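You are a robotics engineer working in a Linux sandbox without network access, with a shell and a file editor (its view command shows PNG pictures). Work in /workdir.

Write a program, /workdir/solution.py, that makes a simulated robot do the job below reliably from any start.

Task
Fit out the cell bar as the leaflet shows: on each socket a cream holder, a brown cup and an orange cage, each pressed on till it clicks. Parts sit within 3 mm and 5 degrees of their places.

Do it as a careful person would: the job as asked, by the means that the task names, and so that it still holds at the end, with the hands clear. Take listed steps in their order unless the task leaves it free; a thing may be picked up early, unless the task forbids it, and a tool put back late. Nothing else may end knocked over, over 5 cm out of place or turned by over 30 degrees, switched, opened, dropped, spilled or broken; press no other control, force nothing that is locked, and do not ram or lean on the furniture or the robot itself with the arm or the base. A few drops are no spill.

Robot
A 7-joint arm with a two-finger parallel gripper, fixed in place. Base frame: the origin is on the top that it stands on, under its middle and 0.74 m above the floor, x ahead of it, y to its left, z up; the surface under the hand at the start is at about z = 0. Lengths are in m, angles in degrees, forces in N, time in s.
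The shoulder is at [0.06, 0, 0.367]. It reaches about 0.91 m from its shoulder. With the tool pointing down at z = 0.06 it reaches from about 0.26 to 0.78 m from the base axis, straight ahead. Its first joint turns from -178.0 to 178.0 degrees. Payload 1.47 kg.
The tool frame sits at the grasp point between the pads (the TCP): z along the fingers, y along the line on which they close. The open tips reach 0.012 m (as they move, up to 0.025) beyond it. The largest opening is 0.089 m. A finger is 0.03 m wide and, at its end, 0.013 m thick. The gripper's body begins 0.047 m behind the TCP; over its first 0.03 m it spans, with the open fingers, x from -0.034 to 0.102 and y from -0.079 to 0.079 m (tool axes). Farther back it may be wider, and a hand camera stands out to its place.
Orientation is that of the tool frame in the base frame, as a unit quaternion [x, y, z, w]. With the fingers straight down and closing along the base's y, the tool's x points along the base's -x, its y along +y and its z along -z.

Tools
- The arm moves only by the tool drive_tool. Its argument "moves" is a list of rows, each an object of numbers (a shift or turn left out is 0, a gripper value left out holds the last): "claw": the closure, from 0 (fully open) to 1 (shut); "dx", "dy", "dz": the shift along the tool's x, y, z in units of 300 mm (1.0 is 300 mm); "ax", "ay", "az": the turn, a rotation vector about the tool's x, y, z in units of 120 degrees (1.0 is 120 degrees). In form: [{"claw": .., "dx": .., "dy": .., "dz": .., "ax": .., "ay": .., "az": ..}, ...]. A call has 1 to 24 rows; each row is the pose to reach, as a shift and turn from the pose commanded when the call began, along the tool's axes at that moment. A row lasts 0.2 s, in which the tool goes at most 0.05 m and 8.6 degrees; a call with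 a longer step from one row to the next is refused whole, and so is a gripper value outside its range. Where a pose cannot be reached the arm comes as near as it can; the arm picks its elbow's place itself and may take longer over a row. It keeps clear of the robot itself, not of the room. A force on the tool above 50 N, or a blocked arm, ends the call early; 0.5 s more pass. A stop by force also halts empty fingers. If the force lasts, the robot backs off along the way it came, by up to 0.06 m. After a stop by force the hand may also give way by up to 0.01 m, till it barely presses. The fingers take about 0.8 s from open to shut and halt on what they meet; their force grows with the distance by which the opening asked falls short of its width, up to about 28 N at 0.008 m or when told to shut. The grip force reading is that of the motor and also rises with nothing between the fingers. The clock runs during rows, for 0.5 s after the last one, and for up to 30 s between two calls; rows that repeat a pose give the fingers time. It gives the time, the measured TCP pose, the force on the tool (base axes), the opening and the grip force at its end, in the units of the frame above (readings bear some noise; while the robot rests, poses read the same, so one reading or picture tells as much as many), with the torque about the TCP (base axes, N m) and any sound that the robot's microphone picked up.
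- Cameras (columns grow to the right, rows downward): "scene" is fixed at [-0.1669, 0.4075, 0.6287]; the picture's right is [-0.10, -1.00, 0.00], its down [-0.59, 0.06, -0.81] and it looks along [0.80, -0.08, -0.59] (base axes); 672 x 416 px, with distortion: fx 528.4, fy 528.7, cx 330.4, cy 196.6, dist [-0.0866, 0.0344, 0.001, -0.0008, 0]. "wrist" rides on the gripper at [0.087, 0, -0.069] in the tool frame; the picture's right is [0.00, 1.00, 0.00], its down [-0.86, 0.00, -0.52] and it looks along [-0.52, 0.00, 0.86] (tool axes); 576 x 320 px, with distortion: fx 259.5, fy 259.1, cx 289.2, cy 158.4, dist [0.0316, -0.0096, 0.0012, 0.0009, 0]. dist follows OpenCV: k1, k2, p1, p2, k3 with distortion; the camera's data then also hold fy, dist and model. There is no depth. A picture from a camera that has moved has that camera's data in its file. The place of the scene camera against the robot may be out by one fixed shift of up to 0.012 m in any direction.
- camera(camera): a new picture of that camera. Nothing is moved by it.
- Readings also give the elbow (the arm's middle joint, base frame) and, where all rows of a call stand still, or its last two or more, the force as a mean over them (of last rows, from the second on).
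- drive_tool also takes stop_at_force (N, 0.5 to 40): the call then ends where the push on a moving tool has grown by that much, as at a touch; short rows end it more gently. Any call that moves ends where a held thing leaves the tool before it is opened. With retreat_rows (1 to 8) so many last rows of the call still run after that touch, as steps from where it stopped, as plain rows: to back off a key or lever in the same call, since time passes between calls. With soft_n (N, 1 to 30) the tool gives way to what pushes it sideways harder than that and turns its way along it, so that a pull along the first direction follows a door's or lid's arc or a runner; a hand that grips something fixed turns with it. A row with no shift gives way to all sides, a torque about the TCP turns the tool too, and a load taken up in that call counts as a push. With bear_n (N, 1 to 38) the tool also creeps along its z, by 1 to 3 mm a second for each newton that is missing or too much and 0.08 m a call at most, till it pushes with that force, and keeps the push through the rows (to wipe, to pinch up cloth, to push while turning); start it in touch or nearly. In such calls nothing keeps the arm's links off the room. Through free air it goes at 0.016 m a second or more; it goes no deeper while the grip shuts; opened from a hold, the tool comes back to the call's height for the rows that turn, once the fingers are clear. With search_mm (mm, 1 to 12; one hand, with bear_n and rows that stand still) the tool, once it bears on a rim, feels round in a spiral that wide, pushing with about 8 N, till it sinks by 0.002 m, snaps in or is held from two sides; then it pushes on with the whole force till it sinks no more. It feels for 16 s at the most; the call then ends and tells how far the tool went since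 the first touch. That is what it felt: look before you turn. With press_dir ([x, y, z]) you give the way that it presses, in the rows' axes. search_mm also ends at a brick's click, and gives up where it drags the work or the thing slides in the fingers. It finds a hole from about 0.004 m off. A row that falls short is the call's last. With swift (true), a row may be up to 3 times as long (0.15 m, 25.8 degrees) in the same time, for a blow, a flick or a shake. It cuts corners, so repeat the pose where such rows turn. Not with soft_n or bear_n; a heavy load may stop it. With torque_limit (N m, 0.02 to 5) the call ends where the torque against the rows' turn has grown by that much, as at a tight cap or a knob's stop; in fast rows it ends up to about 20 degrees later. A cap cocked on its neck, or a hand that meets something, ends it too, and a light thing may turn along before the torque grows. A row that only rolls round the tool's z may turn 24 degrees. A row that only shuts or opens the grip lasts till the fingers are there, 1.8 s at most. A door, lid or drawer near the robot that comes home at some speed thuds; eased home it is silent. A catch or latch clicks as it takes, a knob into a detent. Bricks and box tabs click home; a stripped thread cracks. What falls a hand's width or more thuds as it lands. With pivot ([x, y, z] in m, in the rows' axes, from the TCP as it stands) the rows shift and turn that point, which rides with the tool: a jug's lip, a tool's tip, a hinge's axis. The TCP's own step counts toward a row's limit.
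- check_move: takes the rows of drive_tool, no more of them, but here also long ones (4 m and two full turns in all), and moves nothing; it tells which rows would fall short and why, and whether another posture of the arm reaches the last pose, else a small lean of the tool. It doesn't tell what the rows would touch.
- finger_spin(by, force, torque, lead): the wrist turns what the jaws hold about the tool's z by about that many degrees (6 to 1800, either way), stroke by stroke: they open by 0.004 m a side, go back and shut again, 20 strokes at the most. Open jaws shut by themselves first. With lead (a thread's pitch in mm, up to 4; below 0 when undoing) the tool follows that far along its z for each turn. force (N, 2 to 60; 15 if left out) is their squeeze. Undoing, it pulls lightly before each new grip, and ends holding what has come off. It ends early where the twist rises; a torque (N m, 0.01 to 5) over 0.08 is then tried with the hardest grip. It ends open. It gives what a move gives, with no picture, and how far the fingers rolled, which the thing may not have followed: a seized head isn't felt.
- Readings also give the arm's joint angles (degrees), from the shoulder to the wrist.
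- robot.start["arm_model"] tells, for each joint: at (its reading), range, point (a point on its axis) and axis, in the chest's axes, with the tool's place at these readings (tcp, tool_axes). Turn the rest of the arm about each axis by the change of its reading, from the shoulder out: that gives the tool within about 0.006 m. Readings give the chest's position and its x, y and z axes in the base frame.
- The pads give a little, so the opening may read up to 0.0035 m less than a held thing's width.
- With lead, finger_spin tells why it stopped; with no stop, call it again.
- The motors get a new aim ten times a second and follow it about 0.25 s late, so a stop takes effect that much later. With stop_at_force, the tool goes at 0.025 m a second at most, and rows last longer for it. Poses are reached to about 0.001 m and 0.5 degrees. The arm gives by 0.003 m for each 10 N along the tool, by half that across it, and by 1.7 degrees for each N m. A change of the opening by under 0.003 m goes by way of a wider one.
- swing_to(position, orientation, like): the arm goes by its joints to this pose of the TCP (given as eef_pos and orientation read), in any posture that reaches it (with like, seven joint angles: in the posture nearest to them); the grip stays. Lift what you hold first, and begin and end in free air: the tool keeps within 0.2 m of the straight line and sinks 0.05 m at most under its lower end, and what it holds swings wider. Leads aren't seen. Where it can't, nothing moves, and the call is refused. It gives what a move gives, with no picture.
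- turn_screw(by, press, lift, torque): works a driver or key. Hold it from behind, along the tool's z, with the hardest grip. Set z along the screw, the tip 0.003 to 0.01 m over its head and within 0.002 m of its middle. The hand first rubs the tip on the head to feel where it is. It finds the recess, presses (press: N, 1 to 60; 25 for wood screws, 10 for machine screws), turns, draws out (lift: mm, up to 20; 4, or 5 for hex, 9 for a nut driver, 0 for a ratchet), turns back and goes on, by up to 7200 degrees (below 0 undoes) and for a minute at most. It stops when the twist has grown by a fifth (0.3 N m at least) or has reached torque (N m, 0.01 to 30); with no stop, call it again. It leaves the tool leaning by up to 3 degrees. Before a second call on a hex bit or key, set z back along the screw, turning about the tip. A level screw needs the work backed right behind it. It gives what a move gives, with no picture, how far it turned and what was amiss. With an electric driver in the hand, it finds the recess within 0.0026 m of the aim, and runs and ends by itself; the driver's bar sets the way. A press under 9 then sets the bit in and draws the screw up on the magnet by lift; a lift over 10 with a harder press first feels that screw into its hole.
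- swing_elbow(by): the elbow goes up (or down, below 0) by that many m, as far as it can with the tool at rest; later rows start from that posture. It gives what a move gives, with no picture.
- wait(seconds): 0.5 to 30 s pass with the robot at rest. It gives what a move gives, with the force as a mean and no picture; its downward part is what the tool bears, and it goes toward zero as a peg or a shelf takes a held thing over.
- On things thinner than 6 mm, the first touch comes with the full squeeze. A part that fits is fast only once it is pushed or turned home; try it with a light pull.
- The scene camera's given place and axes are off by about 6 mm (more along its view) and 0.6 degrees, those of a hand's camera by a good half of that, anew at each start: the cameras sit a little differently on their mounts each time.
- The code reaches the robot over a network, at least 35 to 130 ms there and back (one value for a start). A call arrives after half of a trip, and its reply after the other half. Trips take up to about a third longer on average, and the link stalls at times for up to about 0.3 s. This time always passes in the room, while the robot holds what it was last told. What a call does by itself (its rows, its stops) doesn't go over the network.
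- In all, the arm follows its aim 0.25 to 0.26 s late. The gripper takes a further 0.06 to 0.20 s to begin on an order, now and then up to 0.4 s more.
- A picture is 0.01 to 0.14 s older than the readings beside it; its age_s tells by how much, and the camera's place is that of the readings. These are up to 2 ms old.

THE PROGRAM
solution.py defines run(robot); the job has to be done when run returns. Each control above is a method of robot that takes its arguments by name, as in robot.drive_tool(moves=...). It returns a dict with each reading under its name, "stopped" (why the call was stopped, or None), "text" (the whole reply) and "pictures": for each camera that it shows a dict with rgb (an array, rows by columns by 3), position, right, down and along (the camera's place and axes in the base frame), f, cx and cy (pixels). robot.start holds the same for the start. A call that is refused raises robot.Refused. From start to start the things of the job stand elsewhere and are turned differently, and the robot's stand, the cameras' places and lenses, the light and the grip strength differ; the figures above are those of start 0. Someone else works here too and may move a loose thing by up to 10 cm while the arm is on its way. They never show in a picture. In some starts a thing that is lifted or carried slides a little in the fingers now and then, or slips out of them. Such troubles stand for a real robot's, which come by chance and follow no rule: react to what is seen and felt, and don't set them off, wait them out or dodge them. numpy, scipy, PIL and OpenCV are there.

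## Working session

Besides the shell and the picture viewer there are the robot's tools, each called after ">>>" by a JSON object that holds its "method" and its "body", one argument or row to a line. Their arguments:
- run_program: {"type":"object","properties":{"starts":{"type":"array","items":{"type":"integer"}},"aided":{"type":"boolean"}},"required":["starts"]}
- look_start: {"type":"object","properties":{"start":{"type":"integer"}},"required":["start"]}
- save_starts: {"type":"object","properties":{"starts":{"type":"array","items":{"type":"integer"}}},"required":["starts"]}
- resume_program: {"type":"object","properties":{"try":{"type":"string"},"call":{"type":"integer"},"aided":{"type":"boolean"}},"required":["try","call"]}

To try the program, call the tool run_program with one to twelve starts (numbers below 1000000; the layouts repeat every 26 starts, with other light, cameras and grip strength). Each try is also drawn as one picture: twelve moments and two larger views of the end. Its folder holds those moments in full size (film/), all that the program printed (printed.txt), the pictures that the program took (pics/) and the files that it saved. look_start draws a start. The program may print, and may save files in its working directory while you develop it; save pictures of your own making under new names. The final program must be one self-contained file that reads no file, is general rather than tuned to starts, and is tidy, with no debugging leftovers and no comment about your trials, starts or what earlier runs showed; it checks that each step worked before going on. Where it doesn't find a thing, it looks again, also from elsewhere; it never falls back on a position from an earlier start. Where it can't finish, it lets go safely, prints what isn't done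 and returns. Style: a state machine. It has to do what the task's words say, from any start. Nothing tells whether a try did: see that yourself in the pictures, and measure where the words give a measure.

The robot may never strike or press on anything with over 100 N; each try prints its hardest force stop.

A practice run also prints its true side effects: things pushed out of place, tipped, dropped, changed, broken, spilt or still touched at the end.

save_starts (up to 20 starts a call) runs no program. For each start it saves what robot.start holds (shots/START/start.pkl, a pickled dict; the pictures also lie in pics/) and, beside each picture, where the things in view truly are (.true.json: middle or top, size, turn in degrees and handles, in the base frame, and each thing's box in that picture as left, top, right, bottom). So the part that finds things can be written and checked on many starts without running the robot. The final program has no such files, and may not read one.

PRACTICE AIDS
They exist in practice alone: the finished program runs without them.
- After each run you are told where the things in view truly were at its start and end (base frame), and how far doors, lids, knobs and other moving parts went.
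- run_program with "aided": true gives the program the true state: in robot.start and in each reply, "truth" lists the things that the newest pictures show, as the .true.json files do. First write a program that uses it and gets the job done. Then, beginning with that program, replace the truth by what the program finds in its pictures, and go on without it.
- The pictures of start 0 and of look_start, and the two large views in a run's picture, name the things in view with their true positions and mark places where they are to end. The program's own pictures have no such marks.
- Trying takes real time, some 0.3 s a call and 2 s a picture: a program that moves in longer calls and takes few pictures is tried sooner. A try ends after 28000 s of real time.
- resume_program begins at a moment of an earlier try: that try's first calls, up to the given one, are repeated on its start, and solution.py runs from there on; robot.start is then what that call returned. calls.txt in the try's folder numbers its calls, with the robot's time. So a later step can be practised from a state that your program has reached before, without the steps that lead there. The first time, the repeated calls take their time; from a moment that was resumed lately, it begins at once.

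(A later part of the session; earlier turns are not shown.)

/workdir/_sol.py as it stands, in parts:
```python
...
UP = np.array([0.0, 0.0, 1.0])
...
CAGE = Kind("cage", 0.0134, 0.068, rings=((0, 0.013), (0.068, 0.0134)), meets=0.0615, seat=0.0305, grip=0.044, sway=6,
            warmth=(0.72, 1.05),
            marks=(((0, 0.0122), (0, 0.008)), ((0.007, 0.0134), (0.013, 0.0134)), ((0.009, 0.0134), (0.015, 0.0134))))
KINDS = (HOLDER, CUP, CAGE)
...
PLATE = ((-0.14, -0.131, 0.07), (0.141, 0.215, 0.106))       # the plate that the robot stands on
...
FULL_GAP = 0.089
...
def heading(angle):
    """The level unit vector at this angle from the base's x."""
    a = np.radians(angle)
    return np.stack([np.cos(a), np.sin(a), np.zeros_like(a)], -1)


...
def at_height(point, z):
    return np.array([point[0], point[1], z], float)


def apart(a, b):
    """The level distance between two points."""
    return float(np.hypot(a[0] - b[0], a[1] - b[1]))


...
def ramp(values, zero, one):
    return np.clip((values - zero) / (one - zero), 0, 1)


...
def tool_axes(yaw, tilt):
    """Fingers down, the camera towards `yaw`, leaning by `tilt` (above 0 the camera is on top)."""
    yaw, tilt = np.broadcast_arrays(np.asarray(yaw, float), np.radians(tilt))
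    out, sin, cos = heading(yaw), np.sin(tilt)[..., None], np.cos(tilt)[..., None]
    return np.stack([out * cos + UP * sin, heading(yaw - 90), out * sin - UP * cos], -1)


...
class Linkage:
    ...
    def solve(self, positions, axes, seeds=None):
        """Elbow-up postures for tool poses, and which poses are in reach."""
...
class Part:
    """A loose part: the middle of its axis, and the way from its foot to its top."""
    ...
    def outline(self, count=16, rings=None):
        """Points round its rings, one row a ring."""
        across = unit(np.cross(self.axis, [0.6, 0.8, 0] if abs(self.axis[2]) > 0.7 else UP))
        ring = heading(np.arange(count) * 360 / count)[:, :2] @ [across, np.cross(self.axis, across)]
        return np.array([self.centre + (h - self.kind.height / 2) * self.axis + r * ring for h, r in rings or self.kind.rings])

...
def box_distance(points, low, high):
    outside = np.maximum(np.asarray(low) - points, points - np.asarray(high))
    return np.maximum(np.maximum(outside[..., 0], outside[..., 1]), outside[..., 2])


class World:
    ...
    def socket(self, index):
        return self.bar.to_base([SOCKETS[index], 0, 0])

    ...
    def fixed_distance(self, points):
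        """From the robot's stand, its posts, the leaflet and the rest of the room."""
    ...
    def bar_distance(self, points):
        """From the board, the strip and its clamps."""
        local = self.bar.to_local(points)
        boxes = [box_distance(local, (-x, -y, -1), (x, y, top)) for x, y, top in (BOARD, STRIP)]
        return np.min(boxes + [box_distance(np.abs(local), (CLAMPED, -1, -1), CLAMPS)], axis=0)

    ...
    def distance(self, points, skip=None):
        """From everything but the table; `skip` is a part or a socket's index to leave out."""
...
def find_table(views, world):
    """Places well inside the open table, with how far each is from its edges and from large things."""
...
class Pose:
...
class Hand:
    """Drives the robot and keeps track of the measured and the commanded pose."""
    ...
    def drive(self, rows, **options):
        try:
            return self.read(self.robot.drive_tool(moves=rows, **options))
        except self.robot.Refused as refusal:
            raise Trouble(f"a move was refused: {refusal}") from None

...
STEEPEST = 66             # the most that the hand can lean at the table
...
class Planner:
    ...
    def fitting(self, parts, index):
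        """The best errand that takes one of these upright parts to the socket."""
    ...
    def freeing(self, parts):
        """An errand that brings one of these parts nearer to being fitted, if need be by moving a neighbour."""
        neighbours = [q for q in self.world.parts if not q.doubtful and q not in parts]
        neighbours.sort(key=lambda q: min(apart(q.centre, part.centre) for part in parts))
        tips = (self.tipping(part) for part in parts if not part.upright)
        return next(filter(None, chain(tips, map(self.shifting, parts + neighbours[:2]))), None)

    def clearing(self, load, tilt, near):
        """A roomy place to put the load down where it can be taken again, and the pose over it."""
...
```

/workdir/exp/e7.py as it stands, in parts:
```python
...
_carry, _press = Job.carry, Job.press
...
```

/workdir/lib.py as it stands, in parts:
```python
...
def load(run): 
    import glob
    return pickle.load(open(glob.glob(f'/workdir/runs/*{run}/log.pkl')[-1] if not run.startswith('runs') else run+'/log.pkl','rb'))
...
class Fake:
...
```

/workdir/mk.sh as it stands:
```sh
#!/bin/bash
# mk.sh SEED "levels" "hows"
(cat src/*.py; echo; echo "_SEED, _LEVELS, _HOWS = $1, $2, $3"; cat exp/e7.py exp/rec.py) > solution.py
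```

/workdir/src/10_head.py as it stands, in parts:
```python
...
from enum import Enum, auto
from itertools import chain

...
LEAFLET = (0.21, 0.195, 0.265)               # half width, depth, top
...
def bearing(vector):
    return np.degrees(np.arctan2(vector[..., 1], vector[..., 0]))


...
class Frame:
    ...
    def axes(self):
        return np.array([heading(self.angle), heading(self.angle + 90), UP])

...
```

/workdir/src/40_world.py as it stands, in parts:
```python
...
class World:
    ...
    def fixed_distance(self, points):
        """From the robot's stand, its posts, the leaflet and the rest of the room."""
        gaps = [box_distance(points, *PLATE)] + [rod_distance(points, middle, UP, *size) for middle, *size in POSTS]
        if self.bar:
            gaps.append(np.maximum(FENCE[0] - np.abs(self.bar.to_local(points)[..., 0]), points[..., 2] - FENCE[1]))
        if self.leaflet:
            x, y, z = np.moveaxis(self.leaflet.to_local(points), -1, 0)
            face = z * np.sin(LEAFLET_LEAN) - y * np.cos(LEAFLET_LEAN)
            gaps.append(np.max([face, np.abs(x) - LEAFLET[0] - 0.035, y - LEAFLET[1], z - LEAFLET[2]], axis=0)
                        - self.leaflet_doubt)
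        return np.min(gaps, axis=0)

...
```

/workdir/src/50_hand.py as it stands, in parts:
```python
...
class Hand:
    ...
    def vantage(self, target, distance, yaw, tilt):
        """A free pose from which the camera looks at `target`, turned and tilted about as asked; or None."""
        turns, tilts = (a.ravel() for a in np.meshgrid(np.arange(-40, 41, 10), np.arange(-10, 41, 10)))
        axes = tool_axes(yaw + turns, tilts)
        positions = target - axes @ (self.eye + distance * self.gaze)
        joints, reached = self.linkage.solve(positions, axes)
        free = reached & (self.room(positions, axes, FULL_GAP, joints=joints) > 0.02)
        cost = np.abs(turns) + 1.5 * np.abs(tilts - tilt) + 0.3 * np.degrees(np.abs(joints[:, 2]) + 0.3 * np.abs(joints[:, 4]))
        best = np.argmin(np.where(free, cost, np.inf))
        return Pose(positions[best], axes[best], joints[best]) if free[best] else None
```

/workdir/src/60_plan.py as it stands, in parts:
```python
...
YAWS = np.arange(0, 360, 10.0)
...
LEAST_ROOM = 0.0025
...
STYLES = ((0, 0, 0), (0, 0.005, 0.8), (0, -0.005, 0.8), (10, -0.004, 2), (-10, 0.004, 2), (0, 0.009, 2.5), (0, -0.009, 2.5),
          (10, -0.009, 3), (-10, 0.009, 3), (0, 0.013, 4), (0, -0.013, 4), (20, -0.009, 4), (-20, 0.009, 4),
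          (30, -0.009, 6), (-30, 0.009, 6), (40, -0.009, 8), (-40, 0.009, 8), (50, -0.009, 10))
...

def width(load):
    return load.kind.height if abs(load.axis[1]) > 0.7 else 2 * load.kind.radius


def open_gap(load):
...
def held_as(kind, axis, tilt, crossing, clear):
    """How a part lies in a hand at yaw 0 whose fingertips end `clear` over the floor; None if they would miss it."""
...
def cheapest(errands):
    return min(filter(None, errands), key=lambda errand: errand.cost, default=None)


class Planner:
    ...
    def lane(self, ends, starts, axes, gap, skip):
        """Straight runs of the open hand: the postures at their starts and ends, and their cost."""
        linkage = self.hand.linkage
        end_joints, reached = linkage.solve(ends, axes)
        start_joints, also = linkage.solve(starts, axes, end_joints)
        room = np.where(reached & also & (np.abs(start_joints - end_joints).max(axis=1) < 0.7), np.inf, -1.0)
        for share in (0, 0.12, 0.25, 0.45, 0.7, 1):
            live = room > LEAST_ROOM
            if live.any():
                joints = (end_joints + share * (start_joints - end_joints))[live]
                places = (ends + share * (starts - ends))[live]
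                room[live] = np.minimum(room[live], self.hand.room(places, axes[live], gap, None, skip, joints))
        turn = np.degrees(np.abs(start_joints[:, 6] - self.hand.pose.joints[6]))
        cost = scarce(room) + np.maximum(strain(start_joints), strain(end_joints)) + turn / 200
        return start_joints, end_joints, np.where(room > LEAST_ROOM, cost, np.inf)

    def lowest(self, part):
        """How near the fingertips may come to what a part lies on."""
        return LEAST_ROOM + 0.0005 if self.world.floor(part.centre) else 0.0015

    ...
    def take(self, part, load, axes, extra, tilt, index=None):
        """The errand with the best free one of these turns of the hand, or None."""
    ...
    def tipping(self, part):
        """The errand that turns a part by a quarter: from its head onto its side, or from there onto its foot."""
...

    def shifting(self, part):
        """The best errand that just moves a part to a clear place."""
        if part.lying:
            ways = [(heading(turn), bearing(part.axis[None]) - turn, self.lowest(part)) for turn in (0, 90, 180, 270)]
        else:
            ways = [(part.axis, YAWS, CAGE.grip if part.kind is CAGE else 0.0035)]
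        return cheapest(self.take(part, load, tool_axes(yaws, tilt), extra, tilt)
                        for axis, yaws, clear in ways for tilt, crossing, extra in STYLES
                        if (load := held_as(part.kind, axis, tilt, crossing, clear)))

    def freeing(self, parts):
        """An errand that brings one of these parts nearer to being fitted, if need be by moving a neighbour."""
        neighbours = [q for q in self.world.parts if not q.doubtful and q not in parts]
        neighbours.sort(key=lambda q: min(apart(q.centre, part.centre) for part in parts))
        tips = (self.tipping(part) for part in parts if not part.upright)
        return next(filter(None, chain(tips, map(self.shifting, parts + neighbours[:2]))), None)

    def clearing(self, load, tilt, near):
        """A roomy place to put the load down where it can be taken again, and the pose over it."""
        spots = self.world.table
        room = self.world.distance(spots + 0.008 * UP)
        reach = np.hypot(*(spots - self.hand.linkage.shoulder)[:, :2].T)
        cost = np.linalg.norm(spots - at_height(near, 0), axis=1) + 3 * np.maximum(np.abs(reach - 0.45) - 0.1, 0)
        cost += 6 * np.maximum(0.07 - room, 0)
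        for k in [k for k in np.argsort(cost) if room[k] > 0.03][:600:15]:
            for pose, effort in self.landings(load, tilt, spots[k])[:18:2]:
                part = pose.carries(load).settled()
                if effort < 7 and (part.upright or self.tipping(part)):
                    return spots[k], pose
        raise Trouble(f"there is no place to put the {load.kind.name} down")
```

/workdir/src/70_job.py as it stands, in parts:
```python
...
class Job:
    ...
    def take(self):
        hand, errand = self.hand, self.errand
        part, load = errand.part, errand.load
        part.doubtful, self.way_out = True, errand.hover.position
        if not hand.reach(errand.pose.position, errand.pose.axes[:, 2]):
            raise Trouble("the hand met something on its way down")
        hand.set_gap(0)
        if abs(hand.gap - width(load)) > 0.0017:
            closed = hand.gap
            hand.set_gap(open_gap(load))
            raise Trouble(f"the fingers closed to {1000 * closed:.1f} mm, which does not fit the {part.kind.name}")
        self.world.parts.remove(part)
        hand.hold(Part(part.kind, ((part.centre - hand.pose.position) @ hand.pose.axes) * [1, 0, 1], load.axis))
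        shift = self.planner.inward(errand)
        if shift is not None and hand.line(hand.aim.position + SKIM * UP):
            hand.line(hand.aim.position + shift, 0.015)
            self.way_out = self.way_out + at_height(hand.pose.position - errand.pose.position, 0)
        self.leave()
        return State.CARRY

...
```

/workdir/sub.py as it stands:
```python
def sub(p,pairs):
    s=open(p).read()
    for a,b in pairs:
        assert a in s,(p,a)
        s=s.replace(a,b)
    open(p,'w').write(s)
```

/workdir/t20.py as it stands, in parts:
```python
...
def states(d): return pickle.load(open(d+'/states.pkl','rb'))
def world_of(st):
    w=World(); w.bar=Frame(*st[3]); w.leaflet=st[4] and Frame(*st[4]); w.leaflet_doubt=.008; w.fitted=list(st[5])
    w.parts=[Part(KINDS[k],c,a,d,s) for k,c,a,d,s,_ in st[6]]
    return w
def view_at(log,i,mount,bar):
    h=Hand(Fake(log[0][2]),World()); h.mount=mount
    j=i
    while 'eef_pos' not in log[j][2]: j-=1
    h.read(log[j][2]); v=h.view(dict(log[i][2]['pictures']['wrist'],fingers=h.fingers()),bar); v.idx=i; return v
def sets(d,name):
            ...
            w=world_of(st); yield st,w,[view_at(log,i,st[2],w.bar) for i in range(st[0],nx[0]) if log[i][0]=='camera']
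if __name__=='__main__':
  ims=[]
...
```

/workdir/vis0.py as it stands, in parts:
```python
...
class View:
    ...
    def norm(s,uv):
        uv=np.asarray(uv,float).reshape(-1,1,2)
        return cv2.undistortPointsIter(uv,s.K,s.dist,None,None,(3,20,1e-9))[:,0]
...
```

```bash
cd /workdir
cat > t28.py <<'EOF'
# offline: how often can a dropped part be freed?
from t20 import *
from multiprocessing import Pool
import collections
RUNS=sorted(glob.glob('runs/025_*')+glob.glob('runs/026_*')+glob.glob('runs/024_*'))
_c={}
def base(d):
    if d not in _c:
        log=load(d); S=states(d)
        k=next(i for i,s in enumerate(S) if s[1]=='choose')
        st=S[k]; w=world_of(st)
        V=[view_at(log,i,st[2],w.bar) for i in range(st[0]) if log[i][0]=='camera' and 'wrist' in log[i][2]['pictures']]
        start={k:v for k,v in log[0][2].items()}
        _c[d]=(start,S,find_table(V,w))
    return _c[d]
def scene(seed):
    r=np.random.default_rng(seed); d=RUNS[seed%len(RUNS)]
    start,S,tab=base(d)
    st=[s for s in S if s[1]=='take']; st=st[r.integers(len(st))]
    w=world_of(st); w.table,w.margins=tab
    src=next(p for p,q in zip(w.parts,st[6]) if q[5]); w.parts.remove(src); kind=src.kind
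    w.parts=[p for p in w.parts if not p.doubtful]
    idx=[k for k in range(5) if w.fitted[k]==KINDS.index(kind)]
    if not idx: return None
    h=Hand(Fake(start),w); index=min(idx,key=lambda k: apart(w.socket(k),h.linkage.shoulder))
    u=r.random(); axis=heading(r.uniform(0,360)) if u<.75 or kind is CAGE else -UP if u<.9 else UP
    t=r.choice([0,r.random()]); pos=at_height(src.centre*(1-t)+t*w.socket(index),0)
    way=heading(r.uniform(0,360)); dist=r.exponential(.1)
    if abs(axis[2])<.5 and r.random()<.5: way=np.cross(axis,UP)
    def mk(p): 
        q=Part(kind,p+UP*(kind.radius if abs(axis[2])<.5 else kind.height/2),axis,False,True); return q
    def pts(q): return np.vstack(list(q.outline(12,[(z,kind.radius) for z in np.linspace(0,kind.height,8)])))
    free=lambda p: w.distance(pts(mk(p))).min()>0.0003
    n=0
    while not free(pos) and n<200: pos=pos+way*.002; n+=1
    if n>=200: return None
    hit=False
    for _ in range(int(dist/.001)):
        if not free(pos+way*.001): hit=True; break
        pos=pos+way*.001
    if hit and r.random()<.5:
        p2=pos-way*r.exponential(.01)
        if free(p2): pos=p2
    if np.min(np.linalg.norm(w.table-pos,axis=1))>.05: return None
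    part=mk(pos); w.parts.append(part)
    return w,h,part,index,d
def why(w,p):
    c=p.centre[None]; out=[]
    if w.bar_distance(c)[0]<.05: out.append('bar')
    if box_distance(c+.07*UP,*PLATE)[0]<.05: out.append('plate')
    elif w.fixed_distance(c)[0]<.04: out.append('leaf/fence')
    if any(apart(q.centre,p.centre)<.05 for q in w.parts if q is not p): out.append('part')
    r=np.hypot(*p.centre[:2]); out+=['far']*int(r>.75)+['near']*int(r<.25)
    return '+'.join(out)
def one(seed):
    s=scene(seed)
    if not s: return None
    w,h,part,index,d=s; P=Planner(h,w); t=time.time()
    e=(P.fitting([part],index) if part.upright else None) or P.freeing([part])
    res='none' if not e else 'fit' if e.index is not None else 'other' if e.part is not part else 'tip' if e.tilt==STEEPEST else 'shift'
    if e and e.index is None:
        w.parts.remove(e.part)
        try: P.clearing(e.load,e.tilt,e.hover.position)
        except Trouble: res+='/noplace'
    return seed,part.kind.name,'ly' if part.lying else 'up' if part.upright else 'dn',res,why(w,part),part.centre.round(3),round(time.time()-t,1)
if __name__=='__main__':
    with Pool(os.cpu_count()) as p: R=[r for r in p.map(one,sorted(range(int(sys.argv[1])),key=lambda s:s%len(RUNS)),chunksize=10) if r]
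    print(len(R),collections.Counter(r[3] for r in R),'max t',max(r[6] for r in R))
    print(collections.Counter((r[1],r[4]) for r in R if r[3] not in('fit','tip','shift')).most_common())
    pickle.dump(R,open('/tmp/cov.pkl','wb'))
EOF
nproc; export OMP_NUM_THREADS=1 OPENBLAS_NUM_THREADS=1; time timeout 550 python t28.py 400
```

```text
2
372 Counter({'shift': 140, 'tip': 130, 'other': 82, 'fit': 18, 'none': 2}) max t 4.5
[(('holder', 'bar'), 26), (('cup', 'bar'), 17), (('cup', 'leaf/fence'), 6), (('cage', 'plate+near'), 4), (('cup', 'bar+near'), 4), (('holder', 'bar+part'), 4), (('cage', 'bar'), 3), (('holder', 'plate+near'), 3), (('cage', 'leaf/fence'), 2), (('cage', ''), 2), (('holder', ''), 2), (('cup', ''), 2), (('cup', 'bar+plate+near'), 1), (('holder', 'bar+plate+near'), 1), (('cup', 'plate+near'), 1), (('cup', 'near'), 1), (('holder', 'near'), 1), (('cup', 'part'), 1), (('holder', 'bar+near'), 1), (('cage', 'bar+plate+near'), 1), (('cage', 'near'), 1)]
real	3m46.702s
user	7m14.480s
sys	0m3.597s
```

```bash
cd /workdir && cp -r src src_v2 && cat > /tmp/p.py <<'EOF'
from sub import sub
sub('src/60_plan.py',[
('''def width(load):
    return load.kind.height if abs(load.axis[1]) > 0.7 else 2 * load.kind.radius
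''','''def width(load):
    """A load's span from finger to finger."""
    return load.kind.height * abs(load.axis[1]) + 2 * load.kind.radius * np.hypot(load.axis[0], load.axis[2])
'''),
('''        linkage = self.hand.linkage
        end_joints, reached = linkage.solve(ends, axes)
        start_joints, also = linkage.solve(starts, axes, end_joints)
        room = np.where(reached & also & (np.abs(start_joints - end_joints).max(axis=1) < 0.7), np.inf, -1.0)
        for share''','''        linkage = self.hand.linkage
        room = self.hand.room(ends, axes, gap, None, skip)
        start_joints, end_joints = np.zeros((2, len(ends), 7))
        live = room > LEAST_ROOM
        if live.any():
            end_joints[live], reached = linkage.solve(ends[live], axes[live])
            start_joints[live], also = linkage.solve(starts[live], axes[live], end_joints[live])
            room[live] *= reached & also & (np.abs(start_joints - end_joints)[live].max(axis=1) < 0.7)
        for share'''),
('''    def shifting(self, part):
        """The best errand that just moves a part to a clear place."""
        if part.lying:
            ways = [(heading(turn), bearing(part.axis[None]) - turn, self.lowest(part)) for turn in (0, 90, 180, 270)]
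        else:
            ways = [(part.axis, YAWS, CAGE.grip if part.kind is CAGE else 0.0035)]
        return cheapest(self.take(part, load, tool_axes(yaws, tilt), extra, tilt)
                        for axis, yaws, clear in ways for tilt, crossing, extra in STYLES
                        if (load := held_as(part.kind, axis, tilt, crossing, clear)))

    def freeing(self, parts):
        """An errand that brings one of these parts nearer to being fitted, if need be by moving a neighbour."""
        neighbours = [q for q in self.world.parts if not q.doubtful and q not in parts]
        neighbours.sort(key=lambda q: min(apart(q.centre, part.centre) for part in parts))
        tips = (self.tipping(part) for part in parts if not part.upright)
        return next(filter(None, chain(tips, map(self.shifting, parts + neighbours[:2]))), None)
''','''    def shifting(self, part):
        """The best errand that just moves a part to a clear place."""
        lengthwise, clear = bearing(part.axis[None]), self.lowest(part)
        # Each way: the part's axis at yaw 0, the hand's yaws, how far from its middle it is taken, and a cost.
        ways = [(heading(turn), lengthwise - turn, 0, 0) for turn in (0, 90, 180, 270)]
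        if not part.lying:
            ways, clear = [(part.axis, YAWS, 0, 0)], CAGE.grip if part.kind is CAGE else 0.0035
        elif part.kind is CAGE:
            ways += [(heading(turn), lengthwise - turn + [0, -12, 12], aside, 3) for turn in (0, 180) for aside in (-0.024, 0.024)]
        else:
            ways += [(heading(45), YAWS, 0, 3)]
        best = None
        for (tilt, crossing, extra), (axis, yaws, aside, cost) in product(STYLES, ways):
            load = held_as(part.kind, axis, tilt, crossing, clear)
            if load and not (best and best.cost < extra + cost):
                load.centre += aside * load.axis
                best = cheapest([best, self.take(part, load, tool_axes(yaws, tilt), extra + cost, tilt)])
        return best

    def unblocking(self, part):
        """The errand that moves a neighbour, if it is the neighbours that keep the hand from a part."""
        everything = self.world.parts
        near = [q for q in everything if q is not part and not q.doubtful and apart(q.centre, part.centre) < 0.13]
        near.sort(key=lambda q: apart(q.centre, part.centre))
        for count, neighbour in enumerate(near[:4], 1):
            self.world.parts = [q for q in everything if q not in near[:count]]
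            freed = self.shifting(part)
            self.world.parts = everything
            if freed and (errand := self.shifting(neighbour)):
                return errand
        return None

    def freeing(self, parts):
        """An errand that brings one of these parts nearer to being fitted."""
        tips = (self.tipping(part) for part in parts if not part.upright)
        return next(filter(None, chain(tips, map(self.shifting, parts), map(self.unblocking, parts))), None)
'''),
])
sub('src/10_head.py',[('from itertools import chain','from itertools import chain, product')])
sub('src/40_world.py',[('''            gaps.append(np.max([face, np.abs(x) - LEAFLET[0] - 0.035, y - LEAFLET[1], z - LEAFLET[2]], axis=0)
                        - self.leaflet_doubt)
''','''            doubt = self.leaflet_doubt - 0.011 * ramp(z, 0.04, 0.02)       # fingertips may brush its foot
            gaps.append(np.max([face, np.abs(x) - LEAFLET[0] - 0.035, y - LEAFLET[1], z - LEAFLET[2]], axis=0) - doubt)
''')])
EOF
python /tmp/p.py && sed -i 's/    free=lambda p: w.distance(pts(mk(p))).min()>0.0003/    free=lambda p: min(w.distance(pts(mk(p))).min(), w.fixed_distance(pts(mk(p))).min()-.003)>0.0003/' t28.py && export OMP_NUM_THREADS=1 OPENBLAS_NUM_THREADS=1; time timeout 570 python t28.py 400; python -c "
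import pickle
for r in pickle.load(open('/tmp/cov.pkl','rb')):
    if r[3] not in ('fit','tip','shift'): print(*r)"
```

```text
372 Counter({'shift': 190, 'tip': 131, 'other': 21, 'fit': 17, 'none': 13}) max t 3.2
[(('holder', 'bar'), 8), (('cup', 'bar'), 6), (('cage', 'plate+near'), 4), (('holder', 'bar+part'), 4), (('cage', 'bar'), 2), (('holder', 'plate+near'), 2), (('cup', 'bar+plate+part+near'), 1), (('cup', 'plate+near'), 1), (('cup', ''), 1), (('cup', 'leaf/fence'), 1), (('cup', 'bar+part+near'), 1), (('cup', 'bar+near'), 1), (('holder', 'bar+near'), 1), (('cage', 'bar+plate+near'), 1)]
96 cage ly other bar [0.443 0.066 0.013] 0.9
33 cage ly none plate+near [ 0.153 -0.145  0.013] 0.5
161 cage ly none plate+near [ 0.132 -0.032  0.013] 0.4
193 cup ly none bar+plate+part+near [ 0.188 -0.026  0.006] 1.5
321 cup up other bar [0.338 0.067 0.008] 2.4
36 cup ly none plate+near [0.081 0.225 0.006] 0.3
196 holder ly other bar [0.104 0.567 0.009] 1.4
69 holder ly none plate+near [0.123 0.035 0.009] 0.7
293 holder dn other bar [ 0.473 -0.07   0.008] 1.4
231 holder dn other bar+part [ 0.382 -0.023  0.008] 1.7
72 holder ly other bar [0.308 0.151 0.009] 0.9
136 holder ly other bar [0.305 0.143 0.009] 1.1
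74 holder ly none plate+near [0.101 0.076 0.009] 0.4
138 cup dn other bar [ 0.535 -0.035  0.008] 0.6
75 cup ly other  [ 0.288 -0.072  0.006] 1.9
107 holder ly other bar+part [0.378 0.135 0.009] 1.7
235 cup ly other leaf/fence [ 0.316 -0.122  0.006] 1.2
267 cup ly other bar [0.372 0.12  0.006] 0.8
300 holder ly other bar [0.667 0.226 0.009] 0.9
174 cup dn none bar+part+near [0.24  0.021 0.008] 1.5
399 cage ly none plate+near [ 0.094 -0.099  0.013] 0.3
16 cup ly other bar [0.498 0.227 0.006] 1.2
176 holder ly other bar+part [0.546 0.197 0.009] 1.8
113 holder ly other bar [0.539 0.122 0.009] 1.5
337 holder ly none bar [0.227 0.12  0.009] 2.4
19 cup up none bar+near [0.212 0.058 0.008] 2.0
117 holder ly other bar [0.431 0.13  0.009] 1.6
280 cup ly other bar [0.234 0.089 0.006] 2.9
91 cage ly none plate+near [0.13  0.084 0.013] 0.8
187 cup ly none bar [0.275 0.077 0.006] 1.5
219 holder ly other bar+near [ 0.235 -0.041  0.009] 3.2
252 cage ly none bar+plate+near [ 0.139 -0.044  0.013] 0.4
285 cage ly other bar [0.311 0.032 0.013] 1.0
317 holder ly other bar+part [ 0.403 -0.089  0.009] 1.7
real	2m7.907s
user	4m2.129s
sys	0m6.781s
```

```bash
cd /workdir && cat > /tmp/p.py <<'EOF'
from sub import sub
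sub('src/70_job.py',[
('''        if abs(hand.gap - width(load)) > 0.0017:
            closed''','''        narrowest = min(width(load), 2 * part.kind.radius, part.kind.height if part.lying else np.inf)
        if not narrowest - 0.0017 < hand.gap < width(load) + 0.0017:
            closed'''),
])
sub('src/50_hand.py',[
('''        free = reached & (self.room(positions, axes, FULL_GAP, joints=joints) > 0.02)
''','''        free = reached & (np.abs(np.degrees(joints[:, 4])) < 100) & (self.room(positions, axes, FULL_GAP, joints=joints) > 0.025)
'''),
])
EOF
python /tmp/p.py; cat exp/e7.py; cat tr.py; python - <<'EOF'
import sys; sys.path.insert(0,'/workdir')
from t20 import *
import collections
C=collections.defaultdict(list)
for d in sorted(glob.glob('runs/026_*')+glob.glob('runs/025_*')):
    log=load(d); S=states(d)
    for st,nx in zip(S,S[1:]):
        for i in range(st[0],nx[0]):
            if log[i][0]=='swing_to' and 'joint angles' in log[i][2]: C[st[1]].append(abs(log[i][2]['joint angles'][4]))
for k,v in C.items(): print(k,len(v),np.percentile(v,[50,90,97,99,100]))
EOF
```

```text
# dev only: deliberate drops.  FAULTS = [(level, nth fitting errand at that level, how)]
_CAP = (1100, 2400)
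def _faults(robot):
    rng = np.random.default_rng(int(np.asarray(robot.start['pictures']['wrist']['rgb'], np.int64).sum()) + _SEED)
    return {(l, int(k)): str(rng.choice(_HOWS)) for l in set(_LEVELS) for k in rng.permutation(5)[:_LEVELS.count(l)]}
def _drop(job, how):
    h = job.hand
    print('\n!! drop', how, h.load.kind.name, h.pose.carries(h.load).centre.round(3))
    h.drive([{'claw': float(1 - (h.gap + 0.006) / FULL_GAP)}]); h.drive([{'claw': 1.0}])
_carry, _press = Job.carry, Job.press
def _c(self):
    if not hasattr(self, 'faults'):
        self.faults = _faults(self.robot); print('\n!! faults', self.faults)
    self.how = None
    if self.errand.index is not None:
        self.how = self.faults.pop((self.level, sum(c > self.level for c in self.world.fitted)), None)
    h = self.hand
    if self.how == 'lift': _drop(self, 'lift')
    if self.how == 'mid':
        h.line(0.4 * h.aim.position + 0.6 * at_height(self.world.socket(self.errand.index), h.aim.position[2] + .01)); _drop(self, 'mid')
    out = _carry(self)
    if self.how == 'above': _drop(self, 'above'); h.check_hold()
    return out
def _p(self):
    h = self.hand
    if self.how == 'low':
        h.reach(at_height(self.place, h.load.kind.meets + 0.008) - to_lowest(h.load, h.pose.axes), -UP)
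        print('\n!! drop low', h.load.kind.name); h.drive([{'claw': float(1 - (h.gap + 0.006) / FULL_GAP)}]); h.line(self.way_out); h.drive([{'claw': 1.0}]); h.check_hold()
    if self.how == 'slide':
        h.load.centre = h.load.centre + np.array([0.006, 0, 0.003]); print('\n!! slide', h.load.kind.name)
    return _press(self)
Job.carry, Job.press = _c, _p
from lib import *
log=load(sys.argv[1]); name=sys.argv[4]; near=np.array(eval(sys.argv[5])) if len(sys.argv)>5 else None
for i in range(int(sys.argv[2]),int(sys.argv[3])):
    n,k,r=log[i]
    T=[t for t in r.get('truth',[]) if name in t['name']]
    ref=near if near is not None else r.get('eef_pos',[0,0,0])
    T.sort(key=lambda t:apart(t['centre'],ref))
    if T and near is not None: near=np.array(T[0]['centre'])
    print(i,n[:5],r.get('t'),r.get('eef_pos'),r.get('finger_gap'),r.get('force'),(r.get('stopped') or '')[:30],r.get('heard') or '',T and {a:np.round(b,4).tolist() for a,b in T[0].items() if a in('centre','size')})
find_bar 12 [0.4   0.88  0.967 0.989 1.   ]
survey 176 [22.55 39.1  48.15 53.85 63.5 ]
approach 333 [ 0.9    5.3   15.028 19.904 53.9  ]
carry 327 [ 0.8    2.1    8.622 13.374 32.6  ]
inspect 134 [26.15  30.2   33.303 33.967 34.   ]
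study 185 [ 20.3    93.66  148.948 149.332 149.6  ]
search 45 [29.3   40.18  41.744 42.504 42.9  ]
```

```bash
cd /workdir && cat > /tmp/p.py <<'EOF'
from sub import sub
sub('exp/e7.py',[
('''    out = _carry(self)
''','''    if self.how == 'fly':
        goal = at_height(self.world.socket(self.errand.index), h.aim.position[2] + .01); way = goal - h.aim.position
        n = max(3, int(np.linalg.norm(way) / 0.03)); k0 = max(1, n - int(1e4 * abs(way[0])) % 3 - 1); shift = way @ h.aim.axes / 0.3
        rows = [dict(zip(('dx', 'dy', 'dz'), (shift * min(k / n, 1)).tolist()), claw=float(1 - (h.gap + 0.006) / FULL_GAP) if k0 <= k < k0 + 2 else 1.0) for k in range(1, n + 5)]
        print('\\n!! drop fly', h.load.kind.name); h.drive(rows); h.aim = Pose(h.pose.position, h.aim.axes)
    out = _carry(self)
'''),
('''    return _press(self)
''','''    out = _press(self)
    if self.errand.index % 2 == 0:
        z = h.pose.position[2]; h.drive([{}] * 5, bear_n=10, press_dir=(-UP @ h.pose.axes).tolist()); h.aim = Pose(h.pose.position, h.aim.axes)
    return out
''')])
EOF
python /tmp/p.py; ./mk.sh 11 "(0,1,2)" "('fly','fly','above','mid')"
```

```text
(no output)
```

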